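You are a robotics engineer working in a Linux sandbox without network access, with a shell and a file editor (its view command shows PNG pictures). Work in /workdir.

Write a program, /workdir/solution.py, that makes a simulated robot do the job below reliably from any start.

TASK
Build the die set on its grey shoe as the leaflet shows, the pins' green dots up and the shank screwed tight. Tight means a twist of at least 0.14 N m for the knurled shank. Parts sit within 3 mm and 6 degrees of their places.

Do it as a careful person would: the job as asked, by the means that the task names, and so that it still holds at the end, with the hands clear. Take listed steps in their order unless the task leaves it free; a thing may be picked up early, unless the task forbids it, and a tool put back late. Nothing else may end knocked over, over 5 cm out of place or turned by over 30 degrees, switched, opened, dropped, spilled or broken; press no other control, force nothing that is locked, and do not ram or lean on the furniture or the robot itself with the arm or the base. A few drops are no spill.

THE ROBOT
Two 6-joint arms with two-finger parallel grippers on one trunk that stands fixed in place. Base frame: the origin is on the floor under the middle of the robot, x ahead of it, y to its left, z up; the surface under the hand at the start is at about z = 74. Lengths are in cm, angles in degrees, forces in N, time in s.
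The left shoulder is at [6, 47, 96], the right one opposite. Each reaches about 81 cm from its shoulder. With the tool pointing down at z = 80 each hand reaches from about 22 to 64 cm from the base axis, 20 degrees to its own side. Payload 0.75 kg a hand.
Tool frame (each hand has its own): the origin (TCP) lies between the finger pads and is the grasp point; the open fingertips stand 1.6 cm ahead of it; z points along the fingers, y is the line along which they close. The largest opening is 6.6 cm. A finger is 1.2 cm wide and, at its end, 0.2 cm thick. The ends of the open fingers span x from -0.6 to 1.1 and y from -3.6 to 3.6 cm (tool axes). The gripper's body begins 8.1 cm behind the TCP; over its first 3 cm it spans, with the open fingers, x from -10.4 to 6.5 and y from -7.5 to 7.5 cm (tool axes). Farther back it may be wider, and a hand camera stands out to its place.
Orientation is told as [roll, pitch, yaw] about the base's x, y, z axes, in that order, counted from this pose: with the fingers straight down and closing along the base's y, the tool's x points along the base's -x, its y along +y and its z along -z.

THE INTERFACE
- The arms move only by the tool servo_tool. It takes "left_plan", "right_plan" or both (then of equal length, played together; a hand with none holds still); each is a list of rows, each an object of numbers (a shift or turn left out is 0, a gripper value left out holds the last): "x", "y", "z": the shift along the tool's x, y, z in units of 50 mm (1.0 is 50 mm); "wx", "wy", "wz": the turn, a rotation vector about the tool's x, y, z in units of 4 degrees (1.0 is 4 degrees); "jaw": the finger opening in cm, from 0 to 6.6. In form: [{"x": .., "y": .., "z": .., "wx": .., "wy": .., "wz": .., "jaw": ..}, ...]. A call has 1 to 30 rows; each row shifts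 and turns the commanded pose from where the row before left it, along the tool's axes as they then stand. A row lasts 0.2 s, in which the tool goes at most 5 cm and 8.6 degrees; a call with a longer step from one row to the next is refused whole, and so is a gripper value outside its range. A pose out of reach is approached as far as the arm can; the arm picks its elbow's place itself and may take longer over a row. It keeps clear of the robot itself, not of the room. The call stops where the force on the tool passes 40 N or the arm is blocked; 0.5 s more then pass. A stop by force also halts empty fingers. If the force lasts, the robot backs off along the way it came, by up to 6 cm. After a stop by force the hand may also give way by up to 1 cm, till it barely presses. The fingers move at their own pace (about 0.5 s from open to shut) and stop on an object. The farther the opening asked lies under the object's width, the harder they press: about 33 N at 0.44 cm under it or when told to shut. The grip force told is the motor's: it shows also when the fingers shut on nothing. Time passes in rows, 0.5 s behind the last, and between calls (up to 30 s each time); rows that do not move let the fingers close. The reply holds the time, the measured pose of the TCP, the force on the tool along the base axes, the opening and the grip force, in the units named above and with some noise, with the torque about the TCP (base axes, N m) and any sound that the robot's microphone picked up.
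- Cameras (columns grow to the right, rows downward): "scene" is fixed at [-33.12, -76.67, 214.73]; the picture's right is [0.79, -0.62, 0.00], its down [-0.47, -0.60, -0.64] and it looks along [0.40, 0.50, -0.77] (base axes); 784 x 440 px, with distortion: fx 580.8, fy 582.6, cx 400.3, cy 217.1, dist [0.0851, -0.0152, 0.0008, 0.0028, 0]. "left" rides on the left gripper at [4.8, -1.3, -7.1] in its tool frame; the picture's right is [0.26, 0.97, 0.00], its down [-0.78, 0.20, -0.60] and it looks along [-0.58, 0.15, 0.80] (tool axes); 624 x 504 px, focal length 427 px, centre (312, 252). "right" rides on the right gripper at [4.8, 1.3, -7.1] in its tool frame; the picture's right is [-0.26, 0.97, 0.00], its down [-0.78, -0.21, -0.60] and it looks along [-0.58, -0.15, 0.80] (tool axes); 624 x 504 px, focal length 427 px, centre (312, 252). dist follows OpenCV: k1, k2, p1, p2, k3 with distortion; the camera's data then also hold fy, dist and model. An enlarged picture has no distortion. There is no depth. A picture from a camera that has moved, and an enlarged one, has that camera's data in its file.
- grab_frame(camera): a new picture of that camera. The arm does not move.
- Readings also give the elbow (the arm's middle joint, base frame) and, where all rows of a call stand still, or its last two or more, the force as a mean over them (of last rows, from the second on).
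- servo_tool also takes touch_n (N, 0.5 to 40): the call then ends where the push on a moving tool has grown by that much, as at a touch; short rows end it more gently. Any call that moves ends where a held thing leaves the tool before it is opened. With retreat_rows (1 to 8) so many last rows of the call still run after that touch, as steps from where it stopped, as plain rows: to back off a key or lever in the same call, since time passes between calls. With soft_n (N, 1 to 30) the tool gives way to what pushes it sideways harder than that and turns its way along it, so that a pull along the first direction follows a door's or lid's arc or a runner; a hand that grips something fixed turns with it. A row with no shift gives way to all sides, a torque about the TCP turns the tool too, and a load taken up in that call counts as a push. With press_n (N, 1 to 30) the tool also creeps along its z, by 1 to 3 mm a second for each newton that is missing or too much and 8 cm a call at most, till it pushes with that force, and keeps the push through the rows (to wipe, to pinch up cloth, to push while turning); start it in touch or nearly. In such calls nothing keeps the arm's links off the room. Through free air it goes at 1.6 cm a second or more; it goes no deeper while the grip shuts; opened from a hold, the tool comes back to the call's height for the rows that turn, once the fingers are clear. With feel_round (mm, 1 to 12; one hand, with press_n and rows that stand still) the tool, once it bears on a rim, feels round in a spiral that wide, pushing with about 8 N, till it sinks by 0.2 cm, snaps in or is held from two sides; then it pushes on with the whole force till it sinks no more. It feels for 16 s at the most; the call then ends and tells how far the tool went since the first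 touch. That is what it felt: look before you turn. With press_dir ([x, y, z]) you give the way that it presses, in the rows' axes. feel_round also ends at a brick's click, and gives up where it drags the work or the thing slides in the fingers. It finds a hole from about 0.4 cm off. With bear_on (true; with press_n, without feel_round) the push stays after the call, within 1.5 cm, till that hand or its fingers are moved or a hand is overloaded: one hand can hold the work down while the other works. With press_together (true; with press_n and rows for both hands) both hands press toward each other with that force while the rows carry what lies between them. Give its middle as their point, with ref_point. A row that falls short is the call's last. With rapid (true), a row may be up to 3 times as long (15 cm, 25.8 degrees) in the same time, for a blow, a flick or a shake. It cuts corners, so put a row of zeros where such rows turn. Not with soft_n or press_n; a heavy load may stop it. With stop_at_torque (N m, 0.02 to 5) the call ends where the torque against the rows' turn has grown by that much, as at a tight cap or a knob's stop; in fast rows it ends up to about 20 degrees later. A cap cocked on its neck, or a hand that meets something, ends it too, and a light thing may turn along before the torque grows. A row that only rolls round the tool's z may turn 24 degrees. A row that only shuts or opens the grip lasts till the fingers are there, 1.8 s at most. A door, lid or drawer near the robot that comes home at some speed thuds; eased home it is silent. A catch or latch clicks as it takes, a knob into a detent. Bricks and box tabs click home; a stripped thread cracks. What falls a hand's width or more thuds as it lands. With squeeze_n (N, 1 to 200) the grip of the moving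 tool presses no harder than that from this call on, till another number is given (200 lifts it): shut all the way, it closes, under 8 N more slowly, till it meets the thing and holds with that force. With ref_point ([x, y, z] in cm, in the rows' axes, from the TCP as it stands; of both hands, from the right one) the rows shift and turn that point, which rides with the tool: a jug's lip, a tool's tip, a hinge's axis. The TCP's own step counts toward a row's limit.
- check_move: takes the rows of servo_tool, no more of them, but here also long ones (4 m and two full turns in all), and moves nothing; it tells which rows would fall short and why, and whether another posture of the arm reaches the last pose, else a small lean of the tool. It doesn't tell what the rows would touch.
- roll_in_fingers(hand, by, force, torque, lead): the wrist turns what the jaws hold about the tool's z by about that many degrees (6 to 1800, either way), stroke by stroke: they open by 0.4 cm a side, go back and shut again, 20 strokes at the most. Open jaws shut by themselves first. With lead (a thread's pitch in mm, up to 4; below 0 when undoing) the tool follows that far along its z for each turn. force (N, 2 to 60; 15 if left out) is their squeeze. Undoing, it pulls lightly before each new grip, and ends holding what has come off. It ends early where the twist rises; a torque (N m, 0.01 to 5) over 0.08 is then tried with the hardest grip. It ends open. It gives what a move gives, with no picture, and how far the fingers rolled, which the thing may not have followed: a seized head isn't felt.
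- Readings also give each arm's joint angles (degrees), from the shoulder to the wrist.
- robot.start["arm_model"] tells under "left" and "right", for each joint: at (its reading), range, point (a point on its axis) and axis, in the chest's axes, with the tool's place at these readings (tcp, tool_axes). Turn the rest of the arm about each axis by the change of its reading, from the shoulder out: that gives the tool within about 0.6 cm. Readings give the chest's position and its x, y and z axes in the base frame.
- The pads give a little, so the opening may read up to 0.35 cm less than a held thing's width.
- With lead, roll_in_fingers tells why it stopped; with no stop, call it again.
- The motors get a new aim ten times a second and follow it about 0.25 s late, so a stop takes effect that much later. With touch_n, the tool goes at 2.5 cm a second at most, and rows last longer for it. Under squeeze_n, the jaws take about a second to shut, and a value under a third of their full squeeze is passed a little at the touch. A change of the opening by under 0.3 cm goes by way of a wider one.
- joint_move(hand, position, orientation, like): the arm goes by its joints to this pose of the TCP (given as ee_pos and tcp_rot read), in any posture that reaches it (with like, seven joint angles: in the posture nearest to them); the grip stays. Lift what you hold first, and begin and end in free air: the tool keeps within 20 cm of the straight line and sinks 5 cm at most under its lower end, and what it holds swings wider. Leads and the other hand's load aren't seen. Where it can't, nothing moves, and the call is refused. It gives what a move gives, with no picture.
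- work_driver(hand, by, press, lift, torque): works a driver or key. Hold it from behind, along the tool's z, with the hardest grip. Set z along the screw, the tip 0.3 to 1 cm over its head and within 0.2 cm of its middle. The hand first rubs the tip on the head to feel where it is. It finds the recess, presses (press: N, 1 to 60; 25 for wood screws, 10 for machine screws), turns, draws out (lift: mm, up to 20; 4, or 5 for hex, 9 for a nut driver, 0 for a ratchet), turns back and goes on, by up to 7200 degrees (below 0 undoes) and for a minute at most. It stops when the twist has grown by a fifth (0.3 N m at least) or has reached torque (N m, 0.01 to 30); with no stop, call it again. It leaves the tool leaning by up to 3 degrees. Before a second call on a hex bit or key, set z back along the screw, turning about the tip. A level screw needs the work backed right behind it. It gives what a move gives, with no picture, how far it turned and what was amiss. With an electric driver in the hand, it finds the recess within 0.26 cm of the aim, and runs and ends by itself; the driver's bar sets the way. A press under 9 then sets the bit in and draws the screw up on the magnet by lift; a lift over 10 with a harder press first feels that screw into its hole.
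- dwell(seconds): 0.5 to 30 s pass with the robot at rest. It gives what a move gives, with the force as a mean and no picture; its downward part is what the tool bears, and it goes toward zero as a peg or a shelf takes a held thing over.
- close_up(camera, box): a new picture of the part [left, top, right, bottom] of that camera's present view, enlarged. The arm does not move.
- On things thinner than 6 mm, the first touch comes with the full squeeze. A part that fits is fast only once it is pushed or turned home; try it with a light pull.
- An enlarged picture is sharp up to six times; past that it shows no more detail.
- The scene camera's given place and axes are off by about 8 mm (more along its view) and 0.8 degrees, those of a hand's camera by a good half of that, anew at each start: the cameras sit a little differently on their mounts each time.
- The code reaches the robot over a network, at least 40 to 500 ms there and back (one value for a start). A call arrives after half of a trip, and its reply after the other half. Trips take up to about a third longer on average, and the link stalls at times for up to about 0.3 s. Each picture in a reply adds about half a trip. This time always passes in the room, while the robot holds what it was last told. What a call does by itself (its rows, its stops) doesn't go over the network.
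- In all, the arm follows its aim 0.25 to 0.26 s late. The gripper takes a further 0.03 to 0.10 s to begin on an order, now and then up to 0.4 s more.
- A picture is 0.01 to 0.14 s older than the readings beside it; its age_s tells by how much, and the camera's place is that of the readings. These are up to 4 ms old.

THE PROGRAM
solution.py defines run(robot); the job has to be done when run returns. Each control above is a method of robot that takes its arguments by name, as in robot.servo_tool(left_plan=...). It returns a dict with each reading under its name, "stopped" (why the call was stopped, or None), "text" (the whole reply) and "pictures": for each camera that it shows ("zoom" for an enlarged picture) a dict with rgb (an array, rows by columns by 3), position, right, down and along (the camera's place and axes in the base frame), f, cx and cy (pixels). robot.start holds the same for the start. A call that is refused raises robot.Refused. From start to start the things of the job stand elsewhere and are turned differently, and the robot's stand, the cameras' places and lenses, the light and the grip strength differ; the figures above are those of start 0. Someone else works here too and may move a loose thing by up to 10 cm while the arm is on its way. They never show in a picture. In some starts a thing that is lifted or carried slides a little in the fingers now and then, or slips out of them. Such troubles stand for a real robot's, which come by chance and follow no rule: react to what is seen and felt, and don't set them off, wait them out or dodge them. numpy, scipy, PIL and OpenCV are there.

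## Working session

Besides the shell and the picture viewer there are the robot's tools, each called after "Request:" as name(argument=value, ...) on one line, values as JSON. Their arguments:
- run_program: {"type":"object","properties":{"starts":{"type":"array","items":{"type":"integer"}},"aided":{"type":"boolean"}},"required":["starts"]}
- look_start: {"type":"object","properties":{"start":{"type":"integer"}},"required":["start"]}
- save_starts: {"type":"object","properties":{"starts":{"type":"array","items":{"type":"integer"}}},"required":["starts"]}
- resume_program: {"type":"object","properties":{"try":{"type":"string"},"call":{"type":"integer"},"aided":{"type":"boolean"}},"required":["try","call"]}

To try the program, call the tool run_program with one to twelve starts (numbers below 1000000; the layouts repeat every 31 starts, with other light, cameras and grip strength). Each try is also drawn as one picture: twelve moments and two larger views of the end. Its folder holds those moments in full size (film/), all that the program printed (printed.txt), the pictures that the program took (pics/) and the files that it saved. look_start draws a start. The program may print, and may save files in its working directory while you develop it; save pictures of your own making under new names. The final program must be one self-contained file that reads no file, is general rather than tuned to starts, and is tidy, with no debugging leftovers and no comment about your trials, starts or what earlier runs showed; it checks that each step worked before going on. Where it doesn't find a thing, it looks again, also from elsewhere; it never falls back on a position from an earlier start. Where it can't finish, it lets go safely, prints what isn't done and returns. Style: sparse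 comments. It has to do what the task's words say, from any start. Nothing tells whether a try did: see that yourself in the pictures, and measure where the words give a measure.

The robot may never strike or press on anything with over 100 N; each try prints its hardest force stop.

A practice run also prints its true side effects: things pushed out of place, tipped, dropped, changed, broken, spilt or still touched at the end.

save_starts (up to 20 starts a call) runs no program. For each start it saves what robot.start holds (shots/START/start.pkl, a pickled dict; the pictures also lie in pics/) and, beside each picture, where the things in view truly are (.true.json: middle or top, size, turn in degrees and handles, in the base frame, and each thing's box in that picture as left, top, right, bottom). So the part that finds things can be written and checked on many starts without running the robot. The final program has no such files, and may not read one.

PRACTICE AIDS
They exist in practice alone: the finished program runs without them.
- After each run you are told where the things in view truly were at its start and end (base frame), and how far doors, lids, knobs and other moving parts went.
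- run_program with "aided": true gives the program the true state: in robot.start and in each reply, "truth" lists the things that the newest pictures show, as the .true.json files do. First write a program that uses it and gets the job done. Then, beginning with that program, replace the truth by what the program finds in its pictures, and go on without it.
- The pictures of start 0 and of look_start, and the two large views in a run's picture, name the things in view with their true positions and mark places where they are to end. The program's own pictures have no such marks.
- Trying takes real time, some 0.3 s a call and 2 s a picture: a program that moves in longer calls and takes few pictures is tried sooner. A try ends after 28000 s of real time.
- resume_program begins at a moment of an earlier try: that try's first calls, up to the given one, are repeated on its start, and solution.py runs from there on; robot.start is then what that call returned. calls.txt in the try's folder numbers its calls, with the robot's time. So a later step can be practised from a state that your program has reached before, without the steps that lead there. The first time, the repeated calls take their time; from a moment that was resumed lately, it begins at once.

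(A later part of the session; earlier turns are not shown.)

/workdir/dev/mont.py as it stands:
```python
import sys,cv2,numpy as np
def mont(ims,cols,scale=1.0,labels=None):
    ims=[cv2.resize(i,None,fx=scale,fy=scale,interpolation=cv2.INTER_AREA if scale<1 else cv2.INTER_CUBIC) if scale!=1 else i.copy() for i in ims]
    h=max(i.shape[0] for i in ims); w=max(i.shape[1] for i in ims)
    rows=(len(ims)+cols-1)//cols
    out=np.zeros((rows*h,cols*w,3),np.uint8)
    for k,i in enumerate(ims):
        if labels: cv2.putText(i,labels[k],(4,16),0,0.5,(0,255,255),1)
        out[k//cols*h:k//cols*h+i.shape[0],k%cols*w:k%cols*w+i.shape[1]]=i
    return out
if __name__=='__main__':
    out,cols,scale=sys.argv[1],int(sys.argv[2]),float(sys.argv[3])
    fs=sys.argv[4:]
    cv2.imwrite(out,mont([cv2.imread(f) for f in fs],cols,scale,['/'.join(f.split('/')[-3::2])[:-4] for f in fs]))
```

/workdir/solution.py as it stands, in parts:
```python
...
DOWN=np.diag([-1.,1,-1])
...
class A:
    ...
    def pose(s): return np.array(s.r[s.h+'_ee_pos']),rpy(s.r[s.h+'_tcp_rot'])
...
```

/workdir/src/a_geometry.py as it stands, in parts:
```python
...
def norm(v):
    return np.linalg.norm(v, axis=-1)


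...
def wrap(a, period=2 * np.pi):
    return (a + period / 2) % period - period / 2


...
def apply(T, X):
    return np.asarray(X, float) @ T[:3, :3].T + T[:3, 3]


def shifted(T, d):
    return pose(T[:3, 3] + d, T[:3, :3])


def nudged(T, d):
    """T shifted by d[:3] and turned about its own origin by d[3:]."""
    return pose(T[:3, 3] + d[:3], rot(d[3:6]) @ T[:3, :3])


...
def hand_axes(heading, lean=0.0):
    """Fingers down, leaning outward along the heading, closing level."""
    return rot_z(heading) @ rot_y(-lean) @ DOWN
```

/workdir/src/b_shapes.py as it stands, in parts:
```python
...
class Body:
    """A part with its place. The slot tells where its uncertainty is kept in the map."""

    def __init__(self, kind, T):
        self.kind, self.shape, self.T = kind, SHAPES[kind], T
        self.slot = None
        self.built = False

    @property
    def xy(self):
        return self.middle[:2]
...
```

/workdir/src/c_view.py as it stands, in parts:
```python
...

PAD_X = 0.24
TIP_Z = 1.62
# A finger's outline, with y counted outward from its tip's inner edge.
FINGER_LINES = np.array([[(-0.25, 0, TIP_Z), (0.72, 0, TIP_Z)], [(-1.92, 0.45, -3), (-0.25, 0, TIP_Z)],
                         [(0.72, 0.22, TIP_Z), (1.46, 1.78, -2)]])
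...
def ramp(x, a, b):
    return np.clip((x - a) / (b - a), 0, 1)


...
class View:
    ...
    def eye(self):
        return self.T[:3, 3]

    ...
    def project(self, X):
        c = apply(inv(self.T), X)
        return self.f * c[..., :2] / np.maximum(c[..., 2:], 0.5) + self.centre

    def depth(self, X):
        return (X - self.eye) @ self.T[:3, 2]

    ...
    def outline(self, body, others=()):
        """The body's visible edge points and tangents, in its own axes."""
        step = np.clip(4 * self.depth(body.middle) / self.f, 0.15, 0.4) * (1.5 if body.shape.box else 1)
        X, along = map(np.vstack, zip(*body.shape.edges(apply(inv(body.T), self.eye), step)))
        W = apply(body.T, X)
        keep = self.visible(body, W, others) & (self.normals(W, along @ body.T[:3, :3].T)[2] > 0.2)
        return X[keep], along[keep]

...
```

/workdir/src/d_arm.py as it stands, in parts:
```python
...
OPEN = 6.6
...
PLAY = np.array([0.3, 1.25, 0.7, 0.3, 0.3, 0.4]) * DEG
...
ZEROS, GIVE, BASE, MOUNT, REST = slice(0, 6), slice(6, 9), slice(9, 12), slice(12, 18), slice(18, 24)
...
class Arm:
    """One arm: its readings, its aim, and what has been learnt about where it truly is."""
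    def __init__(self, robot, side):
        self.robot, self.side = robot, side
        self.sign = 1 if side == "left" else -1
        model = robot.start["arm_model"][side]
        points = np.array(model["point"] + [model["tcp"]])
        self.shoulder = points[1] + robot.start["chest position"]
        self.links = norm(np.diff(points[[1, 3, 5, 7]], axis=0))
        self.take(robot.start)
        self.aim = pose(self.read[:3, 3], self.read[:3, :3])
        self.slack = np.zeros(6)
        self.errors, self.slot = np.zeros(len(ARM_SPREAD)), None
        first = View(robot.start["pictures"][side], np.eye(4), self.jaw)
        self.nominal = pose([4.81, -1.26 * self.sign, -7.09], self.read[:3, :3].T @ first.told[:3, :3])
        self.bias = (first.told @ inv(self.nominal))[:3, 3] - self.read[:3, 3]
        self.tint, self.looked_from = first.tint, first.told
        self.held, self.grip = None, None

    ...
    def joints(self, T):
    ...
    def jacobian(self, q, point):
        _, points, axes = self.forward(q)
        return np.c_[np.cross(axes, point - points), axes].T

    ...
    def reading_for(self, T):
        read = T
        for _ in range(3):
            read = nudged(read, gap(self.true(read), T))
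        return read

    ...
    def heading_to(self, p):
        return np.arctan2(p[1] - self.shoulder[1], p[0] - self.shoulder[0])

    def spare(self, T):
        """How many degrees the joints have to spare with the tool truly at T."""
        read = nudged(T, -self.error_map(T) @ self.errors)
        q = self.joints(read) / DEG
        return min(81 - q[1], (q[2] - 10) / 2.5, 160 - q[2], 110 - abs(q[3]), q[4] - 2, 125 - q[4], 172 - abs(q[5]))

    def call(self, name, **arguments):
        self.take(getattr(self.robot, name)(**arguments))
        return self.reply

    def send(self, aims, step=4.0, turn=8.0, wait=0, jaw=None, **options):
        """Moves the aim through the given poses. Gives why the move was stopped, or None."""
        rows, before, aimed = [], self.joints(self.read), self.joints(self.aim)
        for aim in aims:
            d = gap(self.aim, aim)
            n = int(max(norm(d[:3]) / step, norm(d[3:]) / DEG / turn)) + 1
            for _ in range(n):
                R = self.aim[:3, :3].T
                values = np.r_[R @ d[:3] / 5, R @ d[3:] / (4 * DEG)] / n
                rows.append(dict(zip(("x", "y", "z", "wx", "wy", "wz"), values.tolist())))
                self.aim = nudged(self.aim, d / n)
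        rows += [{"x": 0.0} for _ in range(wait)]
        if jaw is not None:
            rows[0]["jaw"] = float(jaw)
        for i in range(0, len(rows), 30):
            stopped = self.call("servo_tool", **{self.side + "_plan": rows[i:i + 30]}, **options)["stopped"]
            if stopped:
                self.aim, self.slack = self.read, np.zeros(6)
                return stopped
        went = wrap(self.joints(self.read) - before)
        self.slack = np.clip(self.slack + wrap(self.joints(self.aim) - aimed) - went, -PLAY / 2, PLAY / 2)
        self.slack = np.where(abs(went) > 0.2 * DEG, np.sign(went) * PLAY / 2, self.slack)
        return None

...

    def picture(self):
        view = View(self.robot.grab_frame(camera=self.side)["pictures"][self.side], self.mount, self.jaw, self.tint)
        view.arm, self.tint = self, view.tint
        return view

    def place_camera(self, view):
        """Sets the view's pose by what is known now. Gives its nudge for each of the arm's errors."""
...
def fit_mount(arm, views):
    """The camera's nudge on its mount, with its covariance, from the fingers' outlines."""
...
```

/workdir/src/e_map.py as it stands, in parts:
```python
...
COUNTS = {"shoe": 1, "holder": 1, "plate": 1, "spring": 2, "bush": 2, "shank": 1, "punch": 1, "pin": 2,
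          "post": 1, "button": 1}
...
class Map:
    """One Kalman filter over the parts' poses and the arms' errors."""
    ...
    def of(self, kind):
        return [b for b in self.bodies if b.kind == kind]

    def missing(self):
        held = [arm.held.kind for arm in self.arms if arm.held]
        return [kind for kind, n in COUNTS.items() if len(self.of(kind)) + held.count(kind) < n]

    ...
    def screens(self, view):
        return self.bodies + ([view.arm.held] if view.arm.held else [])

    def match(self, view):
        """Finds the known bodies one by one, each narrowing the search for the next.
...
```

```bash
cd /workdir && cat src/e_map.py; cat dev/lib.py dev/replay8.py; cat solution.py
```

```text
# ---------------------------------------------------------------- the map of the bench

COUNTS = {"shoe": 1, "holder": 1, "plate": 1, "spring": 2, "bush": 2, "shank": 1, "punch": 1, "pin": 2,
          "post": 1, "button": 1}
AREA = np.array([[15.0, -44.0], [80.0, 62.0]])
SPIGOT = {"button": 0.9, "post": 1.1}
ENOUGH = {"pin": 0.2, "punch": 0.36}


def spread_of(level=0.0, height=0.0, lean=0.0, yaw=0.0):
    return np.array([level, level, height, lean * DEG, lean * DEG, yaw * DEG])


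def top_view(view, colour, z, cell):
    """The picture's colour map laid on the height z, and where on it the camera sees."""
    x, y = (np.arange(a, b, cell) for a, b in AREA.T)
    X = np.stack(np.broadcast_arrays(x[:, None], y, z), -1).astype(float)
    uv = view.project(X)
    seen = (uv > 3).all(2) & (uv < view.size - 4).all(2) & (view.depth(X) < 75)
    seen[seen] = view.shows(X[seen], 0.15)
    return X, sample(view.colour(colour), uv) * seen, seen.astype(np.float32)


def smear(image, kernel):
    return cv2.filter2D(image, -1, kernel.astype(np.float32) / kernel.sum(), borderType=cv2.BORDER_CONSTANT)


def sightings(view, kind):
    """Rough upright poses at which the picture has the part's colour with bare bench round it."""
    shape = SHAPES[kind]
    r0, r1, z = shape.patch
    cell = 0.5 if shape.box else 0.25
    X, colour, seen = top_view(view, shape.colour, TABLE + z, cell)
    bench = sample(view.colour("bench"), view.project(X)) * seen
    k = cell * np.arange(-int((shape.radius + 2.5) / cell), int((shape.radius + 2.5) / cell) + 1)
    x, y = np.broadcast_arrays(k[:, None], k)
    yaws, scores = np.arange(0, 180, 12) * DEG if shape.box else [0.0], []
    for yaw in yaws:
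        if shape.box:
            out = shape.distance(np.dstack([x, y, 0 * x + z / 2]) @ rot_z(yaw))
            own, rim = out < 0, (out > 0.8) & (out < 2.3)
            around = rim
        else:
            r = np.hypot(x, y)
            own, rim = (r >= r0 - 0.05) & (r <= r1 + 0.05), (r > shape.radius + 0.2) & (r < shape.radius + 1.0)
            around = (r > shape.radius + 0.5) & (r < shape.radius + 2.5)
        own_seen, rim_seen = smear(seen, own), smear(seen, rim) + 1e-3
        score = smear(colour, own) / np.maximum(own_seen, 0.7) - smear(colour, rim) / rim_seen
        scores.append(score * (smear(bench, around) > 0.25) * (own_seen > 0.6))
    best, score = np.argmax(scores, axis=0), np.max(scores, axis=0)
    found = []
    while len(found) < COUNTS[kind] + 2 and score.max() > 0.2:
        at = np.unravel_index(score.argmax(), score.shape)
        found.append(pose([*X[at][:2], TABLE], rot_z(yaws[best[at]])))
        score[norm(X - X[at]) < (5 if shape.box else 2.5)] = 0
    return found + [T @ pose(0, rot_z(np.pi)) for T in found if kind == "shoe"]


class Leaflet:
    """The standing leaflet as an obstacle: a wedge that rises away from its front edge."""

    HALF, SLOPE, HEIGHT = 21.0, 64 * DEG, 26.5

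    def __init__(self, views):
        paper, bench = 0, 0
        for view in views:
            X, green, seen = top_view(view, "bench", TABLE, 0.5)
            paper, bench = paper + seen - green, bench + green
        vote = ((paper - 2 * bench) / (paper + 2 * bench + 0.3)).astype(np.float32)
        k = 0.5 * np.arange(-52, 53)
        grid = np.dstack(np.broadcast_arrays(k[:, None], k, 0))
        self.T, best = None, 0.25
        for yaw in np.arange(-24, 25, 2) * DEG:
            x, y, _ = (grid @ rot_z(yaw)).transpose(2, 0, 1)
            sheet = (x > 0) & (x < 2.5) & (abs(y) < self.HALF)
            before = (abs(x) < 2.5) & (abs(y) < self.HALF + 3) & ~sheet
            beside = before & (x > 0)
            score = 0.45 * (smear(vote, sheet) - smear(vote, before)) - 0.1 * smear(vote, beside)
            score *= X[..., 0] > 48
            if score.max() > best:
                best = score.max()
                self.T = pose(X[np.unravel_index(score.argmax(), score.shape)], rot_z(yaw))

    def distance(self, X):
        if self.T is None:
            return np.full(len(X), 99.0)
        x, y, z = apply(inv(self.T), X).T
        return np.max([z * np.cos(self.SLOPE) - x * np.sin(self.SLOPE), abs(y) - self.HALF - 2, z - self.HEIGHT], axis=0)


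class Map:
    """One Kalman filter over the parts' poses and the arms' errors."""

    def __init__(self, arms):
        self.arms, self.bodies, self.leaflet = arms, [], None
        self.P = np.zeros((0, 0))
        for arm in arms:
            self.enter(arm, ARM_SPREAD)

    def enter(self, item, spread):
        """Gives the item its slot, with nothing known beyond the spread."""
        if item.slot is None:
            item.slot = np.arange(len(spread)) + len(self.P)
            self.P = np.pad(self.P, (0, len(spread)))
        self.P[item.slot], self.P[:, item.slot] = 0, 0
        self.loosen(item, spread)

    def loosen(self, item, spread):
        self.P[item.slot, item.slot] += spread ** 2

    def add(self, body, spread):
        self.bodies.append(body)
        self.enter(body, spread)

    def of(self, kind):
        return [b for b in self.bodies if b.kind == kind]

    def missing(self):
        held = [arm.held.kind for arm in self.arms if arm.held]
        return [kind for kind, n in COUNTS.items() if len(self.of(kind)) + held.count(kind) < n]

    def set_mount(self, arm, views):
        at = arm.slot[MOUNT]
        arm.errors[MOUNT], self.P[np.ix_(at, at)] = fit_mount(arm, views)

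    def shift(self, view, d):
        for arm in self.arms:
            arm.errors = arm.errors + d[arm.slot]
        for body in self.bodies:
            body.T = nudged(body.T, d[body.slot])
        J = view.arm.place_camera(view)
        if view.arm.held:
            view.arm.held.T = view.tool @ view.arm.grip
        return J

    def rows(self, view, camera, body, X, G):
        """How measures along G at the body's points X change with the state."""
        J = np.zeros((len(X), len(self.P)))
        J[:, view.arm.slot] = -np.c_[G, np.cross(X - view.eye, G)] @ camera
        J[:, body.slot] = np.c_[G, np.cross(X - body.T[:3, 3], G)]
        return J

    def screens(self, view):
        return self.bodies + ([view.arm.held] if view.arm.held else [])

    def match(self, view):
        """Finds the known bodies one by one, each narrowing the search for the next.

        Gives the shift that it made to the state, the bodies found and those plainly not there.
        """
        total, P = np.zeros(len(self.P)), self.P.copy()
        camera = self.shift(view, total)
        found, absent, order = [], [], list(COUNTS)
        for body in sorted(self.bodies, key=lambda b: order.index(b.kind)):
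            if not 2 < view.depth(body.middle) < 70 or abs(view.project(body.middle) - view.centre).max() > 700:
                continue
            X = apply(body.T, view.outline(body, self.screens(view))[0])
            if len(X) < (40 if body.shape.box else 20):
                continue
            centre = X.mean(0)
            z, uv = view.depth(centre), view.project(centre)
            G = np.c_[np.eye(2), (view.centre - uv) / view.f] @ view.T[:3, :3].T * view.f / z
            J = self.rows(view, camera, body, np.array([centre] * 2), G)
            spin = np.zeros(len(P))
            spin[view.arm.slot], spin[body.slot[5]] = -camera[5], 1
            steps = int(min(5, 1.3 * np.sqrt(spin @ P @ spin) / DEG)) if body.shape.box else 0
            S = J @ P @ J.T
            reach = min(110, 3 * np.sqrt(np.linalg.eigvalsh(S).max()) + 0.12 * view.f / z + 2)
            score, slid, turn = view.search(body, reach, self.screens(view), 2 * DEG * np.arange(-steps, steps + 1))
            body.score = score
            if score < 0.75 * ENOUGH.get(body.kind, 0.4):
                patch = apply(body.T, body.shape.patch_points())
                if z < 45 and view.visible(body, patch, self.screens(view)).mean() > 0.9:
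                    absent.append(body)
                continue
            turned = body.T[:3, 3] + rot_z(turn) @ (centre - body.T[:3, 3])
            miss, noise = slid + view.project(turned) - uv, [0.1 * view.f / z + 1.5] * 2
            if steps:
                J, miss, noise = np.vstack([J, spin]), np.r_[miss, turn], noise + [1.5 * DEG]
            K = P @ J.T @ np.linalg.inv(J @ P @ J.T + np.diag(noise) ** 2)
            total, P = total + K @ miss, P - K @ J @ P
            camera = self.shift(view, K @ miss)
            found.append(body)
        return total, found, absent

    def refine(self, view, total, found):
        """Draws the outlines of the bodies found onto the picture's edges. Gives those that fit."""
        camera, after = self.shift(view, 0 * total), self.P
        for i, spread in enumerate((4, 3, 2.5, 2, 1.6, 1.4, 1.4)):
            if i in (0, 3):
                outlines = {body: view.outline(body, self.screens(view)) for body in found}
            H, g, kept = np.zeros_like(self.P), np.zeros(len(self.P)), []
            for body in (b for b in found if len(outlines[b][0]) >= 10):
                X, G, miss, body.fit = view.pulls(body, outlines[body], spread)
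                if i < 4 or body.fit > 0.3:
                    J = self.rows(view, camera, body, X, G)
                    H, g = H + J.T @ J, g + J.T @ (miss + J @ total)
                    kept.append(body)
            after = np.linalg.solve(np.eye(len(H)) + self.P @ H, self.P)
            camera, total, found = self.shift(view, after @ g - total), after @ g, kept
        self.P = (after + after.T) / 2
        return found

    def discover(self, view):
        """Adds the missing parts that the picture shows. Tells whether there were any."""
        count = len(self.bodies)
        for kind in self.missing():
            guesses = sightings(view, kind)
            for holder in self.of("holder") if kind in SPIGOT else ():
                guesses += [holder.T @ pose([x, 0, 4.0 - SPIGOT[kind]]) for x in (-6, 6)]
            tried = []
            for T in guesses:
                body, on_bench = Body(kind, T), T[2, 3] < TABLE + 1
                if not view.shows(body.middle[None])[0]:
                    continue
                for reach, turns in ((1.6, (-8, -4, 0, 4, 8)), (0.4, (-2, 0, 2))) if on_bench else ((0.4, (0,)),):
                    top = apply(body.T, [0, 0, body.shape.patch[2]])
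                    score, slid, turn = view.search(body, reach * view.f / view.depth(top), self.screens(view),
                                                    np.array(turns if body.shape.box else (0,)) * DEG)
                    body.T = nudged(body.T, np.r_[view.on_level(view.project(top) + slid, top[2]) - top, 0, 0, turn])
                body.score = score
                tried.append((score - (0.15 if on_bench and kind in SPIGOT else 0), len(tried), body))
            for score, _, body in sorted(tried, reverse=True):
                top = apply(body.T, [0, 0, body.shape.height])
                middle = top if body.T[2, 3] > TABLE + 1 else np.r_[body.xy, TABLE + 1]
                free = all(o.shape.distance(apply(inv(o.T), middle)) > 0.8 for o in self.bodies)
                if score > ENOUGH.get(kind, 0.4) and free and kind in self.missing():
                    self.add(body, spread_of(1.0, 0.01, 0.1, 3 if body.shape.box else 0))
        return len(self.bodies) > count

    def update(self, view):
        """Takes in a picture. Gives the bodies that it shows."""
        arm = view.arm
        moved = gap(arm.looked_from, view.told)
        keep, at = np.exp(-0.05 - norm(moved[:3]) / 12 - norm(moved[3:])), arm.slot[REST]
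        arm.looked_from = view.told
        arm.errors[REST] *= keep
        self.P[at] *= keep
        self.P[:, at] *= keep
        self.P[at, at] += (1 - keep ** 2) * ARM_SPREAD[REST] ** 2
        for body in self.bodies:
            self.loosen(body, spread_of(0.015, yaw=0.05 if body.shape.box else 0))
        total, found, absent = self.match(view)
        if self.missing() and self.discover(view):
            self.shift(view, -np.pad(total, (0, len(self.P) - len(total))))
            total, found, absent = self.match(view)
        view.absent = absent
        return self.refine(view, total, found)


import glob,pickle,sys,os,json,time
sys.path.insert(0,'/workdir/dev')
for _f in sorted(glob.glob('/workdir/src/*.py')): exec(compile(open(_f).read(),_f,'exec'))
from mont import mont
np.set_printoptions(precision=3,suppress=True,linewidth=170)
KIND={'passed pin':'pin','die spring':'spring','guide bush':'bush','die button':'button','stop post':'post','top plate':'plate','round punch':'punch','knurled shank':'shank','punch holder':'holder','die shoe':'shoe'}
def true_things(s):
    out=[]
    for ss in (s%31,s%31+31):
      for c in ('scene','left','right'):
        try: T=json.load(open(f'/workdir/shots/{ss}/pics/000_{c}.true.json'))['things']
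        except: continue
        for t in T:
            if not any(o['name']==t['name'] and norm(np.array(o['centre'])-t['centre'])<1 for o in out): out.append(t)
    return out
def true_bodies(s):
    return [Body(KIND[t['name']],pose([*t['centre'][:2],t['foot_top_z'][0]],rot_z(t['yaw']*DEG))) for t in true_things(s) if t['name'] in KIND]
def nominal_mount(h):
    s=1 if h=='left' else -1
    u,_,v=np.linalg.svd(np.array([[.2559*s,.9667,0],[-.7758,.2054*s,-.5966],[-.5767,.1527*s,.8026]]).T)
    return pose([4.81,-1.26*s,-7.09],u@v)
def draw(view,bodies,k=2,others=None,img=None):
    im=cv2.resize(np.clip(view.rgb if img is None else img,0,255).astype(np.uint8)[...,::-1],None,fx=k,fy=k,interpolation=cv2.INTER_CUBIC)
    im=(255*(im/255.)**.75).astype(np.uint8)
    for b in bodies:
        X,_=view.outline(b,bodies if others is None else others)
        for u in view.project(apply(b.T,X)): cv2.circle(im,tuple(int(x) for x in np.rint(((u+.5)*k-.5)*8)),5,(0,0,255),-1,cv2.LINE_AA,3)
    return im
from lib import *
class Fake:
    def __init__(s,start): s.start=start
def mk(arm,l):
    v=View(l['pic'],arm.mount,l['r'][l['h']+'_gripper_width'],arm.tint); v.arm=arm; return v
for s in map(int,sys.argv[1:]):
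    D=pickle.load(open(f'runs/008_start{s}/log.pkl','rb')); TB=true_bodies(s)
    arms={h:Arm(Fake(D['start']),h) for h in ('left','right')}; M=Map(list(arms.values()))
    P=[l for l in D['log'] if l.get('cam') in arms]
    for h,a in arms.items():
        M.set_mount(a,[mk(a,l) for l in P if l['h']==h and l['tag']=='jaw'][:3:2]); print(h,a.errors[MOUNT]*[1,1,1,57,57,57])
    SV=[]
    def err(b):
        t=min([t for t in TB if t.kind==b.kind],key=lambda t:norm(t.xy-b.xy)); return b.T[:3,3]-t.T[:3,3]
    for l in [l for l in P if l['tag']=='survey']:
        t=time.time(); v=mk(arms[l['h']],l); n=len(M.bodies); f=M.update(v); SV.append(v)
        print(round(time.time()-t,1),' '.join(f"{b.kind}:{b.score:.2f}/{b.fit:.2f}" for b in f),'| absent',[(b.kind,round(b.score,2)) for b in v.absent])
    print('missing',M.missing(),' '.join(f"{b.kind}{np.round(err(b)[:2],1)}" for b in M.bodies))
    L=Leaflet(SV); print('leaflet',L.T[:3,3],yaw_of(L.T)/DEG,[(t['centre'],t['yaw']) for t in true_things(s) if t['name']=='leaflet'])
    cv2.imwrite(f'v/s{s}.png',mont([draw(v,M.bodies,1) for v in SV],4,.62))
    sc={};ab=[];rest=[];t=time.time()
    for l in [l for l in P if l['tag'] not in('survey','jaw')]:
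        v=mk(arms[l['h']],l); f=M.update(v); ab+=[(b.kind,round(b.score,2)) for b in v.absent]; rest.append(v.arm.errors[REST].copy())
        for b in f: sc.setdefault(b.kind,[]).append(b.score)
    print(round((time.time()-t)/len(rest),2),{k:np.round(np.percentile(x,[10,50]),2).tolist() for k,x in sc.items()},'absent',ab)
    e0=err(M.of('shoe')[0]); print('rest',np.std(rest,0)*[1,1,1,57,57,57],e0,' '.join(f"{b.kind}{np.round((err(b)-e0)[:2],2)}" for b in M.bodies))
import numpy as np, pickle, time, os
from scipy.spatial.transform import Rotation as Rot
DOWN=np.diag([-1.,1,-1])
def rv(v): return Rot.from_rotvec(v).as_matrix()
def lg(R): return Rot.from_matrix(R).as_rotvec()
def rpy(a): return Rot.from_euler('xyz',a,degrees=True).as_matrix()@DOWN
def ori(yaw,tilt=0): return rv([0,0,np.radians(yaw)])@rv([0,-np.radians(tilt),0])@DOWN
LOG=[]
class A:
    def __init__(s,robot,h):
        s.robot=robot; s.h=h; s.r=robot.start; s.p,s.R=s.pose(); s.R=DOWN.copy()
    def pose(s): return np.array(s.r[s.h+'_ee_pos']),rpy(s.r[s.h+'_tcp_rot'])
    def rows(s,p,R,step=4,turn=8,jaw=None):
        p=np.array(p,float); w=lg(s.R.T@R); n=int(max(1,np.ceil(np.linalg.norm(p-s.p)/step),np.ceil(np.degrees(np.linalg.norm(w))/turn)))
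        d=(p-s.p)/n; out=[]
        for i in range(n):
            t=s.R.T@d/5; a=np.degrees(w)/n/4
            out.append(dict(zip(('x','y','z','wx','wy','wz'),map(float,[*t,*a]))))
            if jaw is not None: out[-1]['jaw']=jaw
            s.R=s.R@rv(w/n)
        s.p=p
        return out
    def go(s,p,R=None,still=0,step=4,turn=8,jaw=None,tag='',**kw):
        rows=s.rows(p,s.R if R is None else R,step,turn,jaw)+[{'x':0.}]*still
        for i in range(0,len(rows),30):
            s.r=s.robot.servo_tool(**{s.h+'_plan':rows[i:i+30]},**kw)
            if s.r['stopped']: print('STOP',s.r['stopped'])
        LOG.append(dict(h=s.h,p=s.p.copy(),R=s.R.copy(),r=s.r,tag=tag))
        return s.r
    def show(s,t=''):
        p,R=s.pose(); print(t,s.r['clock'],np.round(s.p,2),np.round(p-s.p,2),np.round(np.degrees(lg(R@s.R.T)),1),s.r[s.h+'_wrist_force'],s.r[s.h+'_joint angles'])
    def pic(s,tag='',cam=None,box=None):
        r=s.robot.grab_frame(camera=cam or s.h) if box is None else s.robot.close_up(camera=cam or s.h,box=box)
        LOG.append(dict(h=s.h,p=s.p.copy(),R=s.R.copy(),r=s.r,pic=list(r['pictures'].values())[0],cam=cam or s.h,tag=tag,truth=r.get('truth'),keys=list(r)))
        return r
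def save(robot): pickle.dump(dict(start=robot.start,log=LOG),open('log.pkl','wb'))
L1,L2,L3=30.594,30.0,19.97
SH={'left':np.array([6.,47,96]),'right':np.array([6.,-47,96])}
def Rz(a): return np.array([[np.cos(a),-np.sin(a),0],[np.sin(a),np.cos(a),0],[0,0,1]])
def Ry(a): return np.array([[np.cos(a),0,np.sin(a)],[0,1,0],[-np.sin(a),0,np.cos(a)]])
def fk(h,q):
    B=Rz(q[0]); R=B@Ry(q[1]+q[2])@Rz(q[3])@Ry(q[4])@Rz(q[5])
    return SH[h]+L1*(B@Ry(q[1]))[:,2]+L2*(B@Ry(q[1]+q[2]))[:,2]+L3*R[:,2],R
def ik(h,p,R):
    w=np.array(p)-L3*R[:,2]-SH[h]; d=np.linalg.norm(w)
    c=(d*d-L1*L1-L2*L2)/(2*L1*L2)
    if abs(c)>1: return None
    e=np.arccos(c); az=np.arctan2(w[1],w[0])
    a2=np.arctan2(np.hypot(w[0],w[1]),w[2])-np.arctan2(L2*np.sin(e),L1+L2*c)
    M=(Rz(az)@Ry(a2+e)).T@R
    return np.array([az,a2,e,np.arctan2(M[1,2],M[0,2]),np.arccos(np.clip(M[2,2],-1,1)),np.arctan2(M[2,1],-M[2,0])])
def ok(h,p,R,emin=18):
    q=ik(h,p,R)
    if q is None: return False
    q=np.degrees(q)
    return q[1]<79.5 and emin<q[2]<160 and abs(q[3])<100 and 8<q[4]<123 and abs(q[5])<172
def mintilt(h,p,emin=18):
    az=np.degrees(np.arctan2(p[1]-SH[h][1],p[0]-SH[h][0]))
    for t in range(0,70):
        if ok(h,p,ori(az,t),emin): return t
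    return 99
def run(robot):
    T=robot.start['truth']; done=set()
    arms={h:A(robot,h) for h in ('left','right')}
    park={'left':[26,44,110],'right':[24,-32,110]}
    for h,a in arms.items():
        a.go([*a.p[:2],108]); a.go(park[h],DOWN,still=2)
    p=robot.start['pictures']['scene']
    for x in T:
        if x['name'] in done or x['name']=='leaflet': continue
        done.add(x['name'])
        d=np.array(x['centre'])-p['position']; z=d@p['along']; u,v=p['cx']+p['f']*d@p['right']/z,p['cy']+p['f']*d@p['down']/z; k=37
        a.pic(x['name'],cam='scene',box=[int(max(0,u-k*1.77)),int(max(0,v-k)),int(min(784,u+k*1.77)),int(min(440,v+k))])
    done=set()
    for h,a in arms.items():
        for x in T:
            if x['name'] in done or x['name'] in ('leaflet','spool carton'): continue
            c=np.array(x['centre']); az=np.degrees(np.arctan2(c[1]-SH[h][1],c[0]-6)); R=ori(az,35)
            P=c+R@[1.,0,-1]*0+np.array([-np.cos(np.radians(az)),-np.sin(np.radians(az)),0])*14; P[2]=85
            if not ok(h,P,R) or P[0]<22: continue
            done.add(x['name'])
            a.go([*a.p[:2],max(a.p[2],91)]); a.go([*P[:2],91],R); a.go(P,R,still=2); p=a.pic('w')['pictures'][h]
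            d=c-p['position']; z=d@p['along']; u,v=p['cx']+p['f']*d@p['right']/z,p['cy']+p['f']*d@p['down']/z; k=85
            a.pic('z'+x['name'],box=[int(max(0,u-k*1.24)),int(max(0,v-k)),int(min(624,u+k*1.24)),int(min(504,v+k))])
        a.go([*a.p[:2],100]); a.go(park[h],DOWN)
    save(robot)
```

```bash
cd /workdir && ls; ls runs | tail -30; ls start0/pics; ls v | head -50; python3 -c "
import pickle
s=pickle.load(open('shots/1/start.pkl','rb'))
print(s.keys())
print(s['arm_model']['left'])
"; cat shots/1/pics/000_scene.true.json | head -c 2500
```

```text
dev
pics
runs
shots
solution.py
src
start0
v
002_start1
004_start1
005_start10
006_start1
008_start1
008_start12
008_start27
008_start9
009_start27
000_left.json
000_left.png
000_right.json
000_right.png
000_scene.json
000_scene.png
a.png
b.png
s1.png
s9.png
dict_keys(['stopped', 'text', 'clock', 'left_ee_pos', 'left_tcp_rot', 'left_wrist_force', 'left_torque', 'left_gripper_width', 'left_finger_force', 'left_joint angles', 'left_elbow', 'right_ee_pos', 'right_tcp_rot', 'right_wrist_force', 'right_torque', 'right_gripper_width', 'right_finger_force', 'right_joint angles', 'right_elbow', 'chest position', 'chest axes', 'pictures', 'arm_model'])
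{'at': [17.82, 16.57, 0.0, 80.9, -0.01, 83.47, 17.62], 'range': [[-175.0, 175.0], [-104.0, 70.0], [0.0, 0.0], [2.0, 178.0], [-175.0, 175.0], [-105.0, 126.0], [-175.0, 175.0]], 'point': [[6.0, 47.0, -4.81], [6.0, 47.0, 0.0], [6.0, 47.0, 0.0], [19.58, 42.64, 27.06], [38.46, 36.57, 24.46], [47.9, 33.53, 23.16], [47.73, 33.59, 12.69]], 'axis': [[0.0, 0.0, -1.0], [0.306, 0.952, 0.0], [0.0, 0.0, 0.0], [0.306, 0.952, 0.0], [-0.944, 0.3034, 0.1299], [0.306, 0.952, 0.0001], [0.0154, -0.0051, 0.9999]], 'slides': [False, False, False, False, False, False, False], 'tcp': [47.6, 33.63, 3.19], 'tool_axes': [[-0.9999, 0.0026, 0.0146], [0.0027, 1.0, 0.005], [-0.0146, 0.0051, -0.9999]]}
{"time_s": 0.0, "things": [{"name": "passed pin", "centre": [38.3, 27.9, 77.6], "size": [2.2, 2.2, 7.2], "yaw": 21.0, "tilt": 0, "foot_top_z": [74.0, 81.2], "box": [355, 178, 368, 209]}, {"name": "die spring", "centre": [62.4, 0.7, 75.1], "size": [3.4, 3.4, 2.2], "yaw": -138.0, "tilt": 0, "foot_top_z": [74.0, 76.2], "box": [518, 275, 543, 300]}, {"name": "guide bush", "centre": [32.1, 32.0, 75.0], "size": [3.7, 3.7, 2.0], "yaw": -114.0, "tilt": 0, "foot_top_z": [74.0, 76.0], "box": [318, 186, 333, 202]}, {"name": "passed pin", "centre": [63.4, 20.8, 77.6], "size": [2.2, 2.2, 7.2], "yaw": -78.0, "tilt": 0, "foot_top_z": [74.0, 81.2], "box": [495, 182, 511, 220]}, {"name": "die spring", "centre": [30.3, 18.8, 75.1], "size": [3.4, 3.4, 2.2], "yaw": -122.0, "tilt": 0, "foot_top_z": [74.0, 76.2], "box": [310, 224, 331, 244]}, {"name": "guide bush", "centre": [45.0, 26.2, 75.0], "size": [3.7, 3.7, 2.0], "yaw": -61.0, "tilt": 0, "foot_top_z": [74.0, 76.0], "box": [388, 196, 407, 214]}, {"name": "die button", "centre": [36.1, -6.0, 78.1], "size": [3.0, 3.0, 2.0], "yaw": -90.0, "tilt": 0, "foot_top_z": [77.1, 79.1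], "box": [354, 309, 376, 330]}, {"name": "stop post", "centre": [36.1, -18.0, 78.6], "size": [1.8, 1.8, 3.3], "yaw": -90.0, "tilt": 0, "foot_top_z": [76.9, 80.2], "box": [367, 377, 382, 401]}, {"name": "top plate", "centre": [54.4, -11.6, 75.1], "size": [16.0, 5.0, 2.3], "yaw": -144.0, "tilt": 0, "foot_top_z": [74.0, 76.3], "box": [449, 313, 553, 405]}, {"name": "round punch", "centre": [42.5, -13.1, 76.4], "size": [1.8, 1.8, 4.9], "yaw": -72.0, "tilt": 0, "foot_top_z": [74.0, 78.9], "box": [412, 347, 427, 380]}, {"name": "knurled shank", "centre": [28.9, -9.7, 76.4], "size": [3.6, 3.6, 4.9], "yaw": 124.0, "tilt": 0, "foot_top_z": [74.0, 78.9], "box": [302, 338, 330, 379]}, {"name": "punch holder", "centre": [36.1, -12.0, 76.0], "size": [18.0, 5.0, 4.0], "yaw": -90.0, "tilt": 0, "foot_top_z": [74.0, 78.0], "box": [346, 306, 398, 439]}, {"name": "die shoe", "centre": [45.1, 10.5, 75.2], "size": [17.0, 10.0, 2.5], "yaw": -90.0, "tilt": 0, "foot_top_z": [74.0, 76.5], "box": [376, 218, 451, 300]}]}
```

View /workdir/start0/pics/000_scene.png

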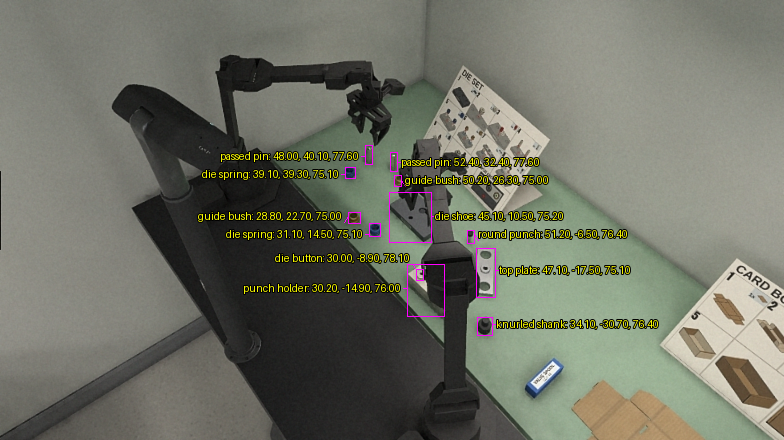

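```bash
cd /workdir && python3 - <<'EOF'
import re
def sub(path,a,b,n=1):
    s=open(path).read(); assert s.count(a)>=1,(path,a); open(path,'w').write(s.replace(a,b) if n==0 else s.replace(a,b,n))
sub('src/b_shapes.py','''    """A part with its place. The slot tells where its uncertainty is kept in the map."""
''','''    """A part with its pose T, its slot in the map's state and, once built in, its seat on the shoe."""
''')
sub('src/b_shapes.py','''        self.slot = None
        self.built = False
''','''        self.slot, self.seat = None, None
        self.score, self.fit = 0.0, 0.0
''')
sub('src/c_view.py','''PAD_X = 0.24
TIP_Z = 1.62
''','''TIP_Z = 1.62
PAD = np.array([0.24, 0.0, TIP_Z - 0.3])
''')
# arm: moves start from the read pose
sub('src/d_arm.py','''        self.aim = pose(self.read[:3, 3], self.read[:3, :3])
''','')
s=open('src/d_arm.py').read()
a=s.index('    def send('); b=s.index('    def picture(')
s=s[:a]+'''    def send(self, goals, step=4.0, turn=8.0, wait=0, jaw=None, **options):
        """Moves from the read pose through the given ones. Gives why the move was stopped, or None."""
        rows, aim, before = [], self.read, self.joints(self.read)
        for goal in goals:
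            d = gap(aim, goal)
            n = int(max(norm(d[:3]) / step, norm(d[3:]) / DEG / turn)) + 1
            for _ in range(n):
                values = np.r_[d[:3] @ aim[:3, :3] / 5, d[3:] @ aim[:3, :3] / (4 * DEG)] / n
                rows.append(dict(zip(("x", "y", "z", "wx", "wy", "wz"), values.tolist())))
                aim = nudged(aim, d / n)
        rows += [{"x": 0.0} for _ in range(wait)]
        if jaw is not None:
            rows[0]["jaw"] = float(jaw)
        for i in range(0, len(rows), 30):
            stopped = self.call("servo_tool", **{self.side + "_plan": rows[i:i + 30]}, **options)["stopped"]
            if stopped:
                self.slack = np.zeros(6)
                return stopped
        went = wrap(self.joints(self.read) - before)
        self.slack = np.clip(self.slack + wrap(self.joints(aim) - before) - went, -PLAY / 2, PLAY / 2)
        self.slack = np.where(abs(went) > 0.2 * DEG, np.sign(went) * PLAY / 2, self.slack)
        return None

    def go(self, *poses, **options):
        """A coarse move through true poses."""
        return self.send([self.reading_for(T) for T in poses], **options)

    def edge_to(self, T, point=PAD, wrist_only=False, **options):
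        """One small move toward the true pose T that first takes up the joints' play."""
        tool, q = self.tool, self.joints(self.read)
        wanted = np.r_[apply(T, point) - apply(tool, point), gap(tool, T)[3:]]
        J = self.jacobian(q, apply(self.read, point))
        weight = np.array([1, 1, 0, 0.1, 0.1, 3] if wrist_only else [1, 1, 1, 10, 10, 10])
        A = J * weight[:, None] * ([0, 0, 0, 1, 1, 1] if wrist_only else 1)
        dq = np.linalg.solve(A.T @ A + 0.3 * np.eye(6), A.T @ (weight * wanted))
        dq += 0.75 * ramp(abs(dq), 0.04 * DEG, 0.16 * DEG) * (np.sign(dq) * PLAY / 2 - self.slack)
        return self.send([nudged(self.read, self.jacobian(q, self.read[:3, 3]) @ dq)], **options)

    def settle(self, T, point=PAD, within=0.04, tries=12):
        """Closes in on the true pose T, most exactly with the given point of the tool."""
        for attempt in range(tries):
            tool = self.tool
            miss = apply(T, point) - apply(tool, point)
            ease = 1 + 0.15 * attempt
            roughly = (norm(miss[:2]) < max(0.15, within) * ease and abs(miss[2]) < max(0.12, within) * ease
                       and norm(gap(tool, T)[3:]) < max(0.5, 4 * within) * DEG * ease)
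            if roughly and norm(miss[:2]) < within:
                return True
            if self.edge_to(T, point, wrist_only=roughly, step=1.0, turn=3.0, wait=1):
                break
        return False

'''+s[b:]
open('src/d_arm.py','w').write(s)

s=open('src/e_map.py').read()
a=s.index('    def missing('); b=s.index('    def match(')
s=s[:a]+'''    def missing(self):
        return [kind for kind, n in COUNTS.items() if len(self.of(kind)) < n]

    @property
    def shoe(self):
        return self.of("shoe")[0]

    def set_mount(self, arm, views):
        at = arm.slot[MOUNT]
        arm.errors[MOUNT], self.P[np.ix_(at, at)] = fit_mount(arm, views)

    def shift(self, view, d):
        """Changes the state by d. Gives the camera's nudge for each of its arm's errors."""
        for arm in self.arms:
            arm.errors = arm.errors + d[arm.slot]
        arm, camera = view.arm, view.arm.place_camera(view)
        for body in sorted(self.bodies, key=lambda b: b.seat is not None):
            if body is arm.held:
                arm.grip = nudged(pose(PAD), d[body.slot]) @ shifted(arm.grip, -PAD)
                body.T = view.tool @ arm.grip
            else:
                body.T = nudged(body.T, d[body.slot]) if body.seat is None else self.shoe.T @ body.seat
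        return camera

    def rows(self, view, camera, body, X, G):
        """How measures along G at the body's points X change with the state."""
        J, arm = np.zeros((len(X), len(self.P))), view.arm
        by_arm = -np.c_[G, np.cross(X - view.eye, G)] @ camera
        if body is arm.held:
            J[:, arm.slot[MOUNT]] = by_arm[:, MOUNT]
            J[:, body.slot] = np.c_[G, np.cross(X - apply(view.tool, PAD), G)] @ camera[:, MOUNT]
        else:
            host = body if body.seat is None else self.shoe
            J[:, arm.slot] = by_arm
            J[:, host.slot] = np.c_[G, np.cross(X - host.T[:3, 3], G)]
        return J

'''+s[b:]
s=s.replace('self.screens(view)','self.bodies')
open('src/e_map.py','w').write(s)
EOF
cat > dev/build.py <<'EOF'
"""build.py [experiment]: src -> solution.py; with a name, adds the dev harness and dev/<name>.py"""
import glob,sys
src='\n\n\n'.join(open(f).read().strip('\n') for f in sorted(glob.glob('/workdir/src/*.py')))+'\n'
if len(sys.argv)>1:
    src+='\n\n'+open('/workdir/dev/harness.py').read()
    for n in sys.argv[1:]:
        if n!='dev': src+='\n\n'+open(f'/workdir/dev/{n}.py').read()
open('/workdir/solution.py','w').write(src); compile(src,'s','exec'); print(len(src.splitlines()),'lines')
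EOF
cat > dev/harness.py <<'EOF'
import pickle, time, os, traceback
np.set_printoptions(precision=2, suppress=True, linewidth=200)
KIND={'passed pin':'pin','die spring':'spring','guide bush':'bush','die button':'button','stop post':'post','top plate':'plate','round punch':'punch','knurled shank':'shank','punch holder':'holder','die shoe':'shoe'}
LOG=[]; _dbg=open('dbg.txt','w')
def dbg(*a): print(f'[{len(LOG)}]',*a,file=_dbg,flush=True)
def _pack(r):
    r=dict(r)
    if r.get('pictures'): r['pictures']={k:{**p,'rgb':cv2.imencode('.png',p['rgb'])[1]} for k,p in r['pictures'].items()}
    return r
class Rec:
    def __init__(s,robot): s._r=robot; s.start=robot.start; s.Refused=robot.Refused; s.truth=robot.start.get('truth')
    def __getattr__(s,name):
        def f(**k):
            r=getattr(s._r,name)(**k); LOG.append((name,k,_pack(r)))
            if r.get('pictures'): s.truth=r.get('truth')
            if r.get('stopped'): dbg('STOPPED',r['stopped'])
            return r
        return f
def draw(view,bodies,k=1.5):
    im=cv2.resize(np.clip(view.rgb,0,255).astype(np.uint8)[...,::-1],None,fx=k,fy=k,interpolation=cv2.INTER_CUBIC)
    im=(255*(im/255.)**.75).astype(np.uint8)
    for b in bodies:
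        if view.depth(b.middle)<2: continue
        X,_=view.outline(b,bodies)
        for u in view.project(apply(b.T,X)): cv2.circle(im,tuple(int(x) for x in np.rint(((u+.5)*k-.5)*8)),7,(0,0,255),-1,cv2.LINE_AA,3)
    cv2.putText(im,str(len(LOG)),(5,28),0,1,(0,255,255),2)
    return im
_update=Map.update
def _u(s,view,*a,**k):
    t=time.time(); f=_update(s,view,*a,**k); os.makedirs('o',exist_ok=True)
    cv2.imwrite(f'o/{len(LOG):04d}.jpg',draw(view,s.bodies),[1,85])
    dbg('PIC',view.arm.side,f'{time.time()-t:.1f}s',' '.join(f"{b.kind}:{b.score:.2f}/{b.fit:.2f}" for b in f),'| absent',[(b.kind,round(b.score,2)) for b in view.absent])
    return f
Map.update=_u
try: main=run
except NameError: pass
def run(robot):
    try: main(Rec(robot))
    except Exception: traceback.print_exc(); print(traceback.format_exc()[-1500:])
    finally: pickle.dump(dict(start=_pack(robot.start),log=LOG),open('log.pkl','wb'))
EOF
cat > dev/x_survey.py <<'EOF'
PARK={'left':(27,45,108),'right':(27,-45,108)}
SV={'left':[(26,42),(42,38),(42,14),(26,16)],'right':[(26,-24),(42,-22),(36,-6),(24,-2)]}
def main(robot):
    arms=[Arm(robot,s) for s in ('left','right')]
    for a in arms: a.go(pose([*a.read[:2,3],108],a.read[:3,:3]),pose(PARK[a.side],DOWN))
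    for a in arms:
        for i,p in enumerate(SV[a.side]):
            T=pose([*p,104],hand_axes(-15*DEG*a.sign,-15*DEG))
            a.go(T,wait=1,jaw=OPEN); a.picture()
            if i==1:
                a.send([],wait=3,jaw=3.5); a.picture()
        rng=np.random.default_rng(int(abs(a.shoulder[0]*1000+robot.start['left_ee_pos'][0]*100)))
        for k in range(2):
            p=np.array([rng.uniform(30,50),a.sign*rng.uniform(0,30),90.]); h=a.heading_to(p)
            for lean in range(0,50,5):
                T=pose(p,hand_axes(h,lean*DEG))
                if a.spare(shifted(T,-4*UP))>3: break
            a.go(T); dbg('GO',gap(a.tool,T)*[1,1,1,57,57,57],lean,a.joints(a.read)/DEG)
            for dz in (0,2,2.5,3):
                n=len(LOG); ok=a.settle(shifted(T,-dz*UP)); dbg('SETTLE',dz,ok,len(LOG)-n,gap(a.tool,shifted(T,-dz*UP))*[1,1,1,57,57,57])
            a.go(shifted(T,5*UP))
        a.go(pose(PARK[a.side],DOWN))
EOF
python3 dev/build.py x_survey
```

```text
933 lines
```

Request:
run_program(starts=[62,63], aided=true)

```text
start 62: the program ran to its end; ended at 111 s after 102 calls; force stops 0; side effects: none; picture: runs/010_start62/film.png
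truly, at the start (base frame, cm): passed pin middle [48.0, 40.1, 77.6], turned -26.0 degrees; die spring middle [39.1, 39.3, 75.1], turned -96.0 degrees; guide bush middle [28.8, 22.7, 75.0], turned 90.0 degrees; passed pin middle [52.4, 32.4, 77.6], turned 169.0 degrees; die spring middle [31.1, 14.5, 75.1], turned -161.0 degrees; guide bush middle [50.2, 26.3, 75.0], turned 126.0 degrees; die button middle [30.0, -8.9, 78.1], turned -88.0 degrees; stop post middle [30.4, -20.9, 78.6], turned -88.0 degrees; top plate middle [47.1, -17.5, 75.1], turned -136.0 degrees; round punch middle [51.2, -6.5, 76.4], turned -133.0 degrees; knurled shank middle [34.1, -30.7, 76.4], turned 62.0 degrees; punch holder middle [30.2, -14.9, 76.0], turned -88.0 degrees; die shoe middle [45.1, 10.5, 75.2], turned -90.0 degrees; spool carton middle [35.6, -50.5, 75.6], turned -87.0 degrees
truly, at the end (base frame, cm): passed pin middle [48.0, 40.1, 77.6], turned -26.0 degrees; die spring middle [39.1, 39.3, 75.1], turned -96.0 degrees; guide bush middle [28.8, 22.7, 75.0], turned 90.0 degrees; passed pin middle [52.4, 32.4, 77.6], turned 169.0 degrees; die spring middle [31.1, 14.5, 75.1], turned -161.0 degrees; guide bush middle [50.2, 26.3, 75.0], turned 126.0 degrees; die button middle [30.0, -8.9, 78.1], turned -88.0 degrees; stop post middle [30.4, -20.9, 78.6], turned -88.0 degrees; top plate middle [47.1, -17.5, 75.1], turned -136.0 degrees; round punch middle [51.2, -6.5, 76.4], turned -133.0 degrees; knurled shank middle [34.1, -30.7, 76.4], turned 62.0 degrees; spool carton middle [35.6, -50.5, 75.6], turned -87.0 degrees; card box left inner wall middle [41.6, -62.6, 74.1], turned to 0.0 degrees (shut 90.0, open 0.0); card box left front ear middle [31.9, -70.0, 74.1],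 turned to 0.0 degrees (shut 90.0, open 0.0); card box left wall top middle [41.6, -66.0, 74.1], turned to 0.0 degrees (shut 90.0, open 0.0); punch holder middle [30.2, -14.9, 76.0], turned -88.0 degrees
truly, parts that move: card box left inner wall turns from 90 (shut) to 0 (open) degrees: 0 at the start, 0 to 0 on the way, 0 at the end; card box left wall top turns from 90 (shut) to 0 (open) degrees: 0 at the start, 0 to 0 on the way, 0 at the end; card box left outer wall turns from 90 (shut) to 0 (open) degrees: 0 at the start, 0 to 0 on the way, 0 at the end; card box left front ear turns from 90 (shut) to 0 (open) degrees: 0 at the start, 0 to 0 on the way, 0 at the end

start 63: the program ran to its end; ended at 139 s after 133 calls; force stops 0; side effects: none; picture: runs/010_start63/film.png
truly, at the start (base frame, cm): passed pin middle [38.3, 27.9, 77.6], turned 21.0 degrees; die spring middle [62.4, 0.7, 75.1], turned -138.0 degrees; passed pin middle [63.4, 20.8, 77.6], turned -78.0 degrees; die spring middle [30.3, 18.8, 75.1], turned -122.0 degrees; guide bush middle [45.0, 26.2, 75.0], turned -61.0 degrees; die button middle [36.1, -6.0, 78.1], turned -90.0 degrees; stop post middle [36.1, -18.0, 78.6], turned -90.0 degrees; top plate middle [54.4, -11.6, 75.1], turned -144.0 degrees; round punch middle [42.5, -13.1, 76.4], turned -72.0 degrees; knurled shank middle [28.9, -9.7, 76.4], turned 124.0 degrees; punch holder middle [36.1, -12.0, 76.0], turned -90.0 degrees; die shoe middle [45.1, 10.5, 75.2], turned -90.0 degrees
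truly, at the end (base frame, cm): passed pin middle [38.3, 27.9, 77.6], turned 21.0 degrees; die spring middle [62.4, 0.7, 75.1], turned -138.0 degrees; guide bush middle [32.1, 32.0, 75.0], turned -114.0 degrees; passed pin middle [63.4, 20.8, 77.6], turned -78.0 degrees; die spring middle [30.3, 18.8, 75.1], turned -122.0 degrees; guide bush middle [45.0, 26.2, 75.0], turned -61.0 degrees; stop post middle [36.1, -18.0, 78.6], turned -90.0 degrees; top plate middle [54.4, -11.6, 75.1], turned -144.0 degrees; knurled shank middle [28.9, -9.7, 76.4], turned 124.0 degrees; spool carton middle [35.6, -50.5, 75.6], turned -87.0 degrees; card box left inner wall middle [41.6, -62.6, 74.1], turned to 0.0 degrees (shut 90.0, open 0.0); card box left front ear middle [31.9, -70.0, 74.1], turned to 0.0 degrees (shut 90.0, open 0.0); card box left wall top middle [41.6, -66.0, 74.1], turned to 0.0 degrees (shut 90.0, open 0.0); card box left outer wall middle [41.6, -69.5, 74.1], turned to 0.0 degrees (shut 90.0, open 0.0)
truly, parts that move: card box left inner wall turns from 90 (shut) to 0 (open) degrees: 0 at the start, 0 to 0 on the way, 0 at the end; card box left front ear turns from 90 (shut) to 0 (open) degrees: 0 at the start, 0 to 0 on the way, 0 at the end; card box left wall top turns from 90 (shut) to 0 (open) degrees: 0 at the start, 0 to 0 on the way, 0 at the end; card box left outer wall turns from 90 (shut) to 0 (open) degrees: 0 at the start, 0 to 0 on the way, 0 at the end
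```

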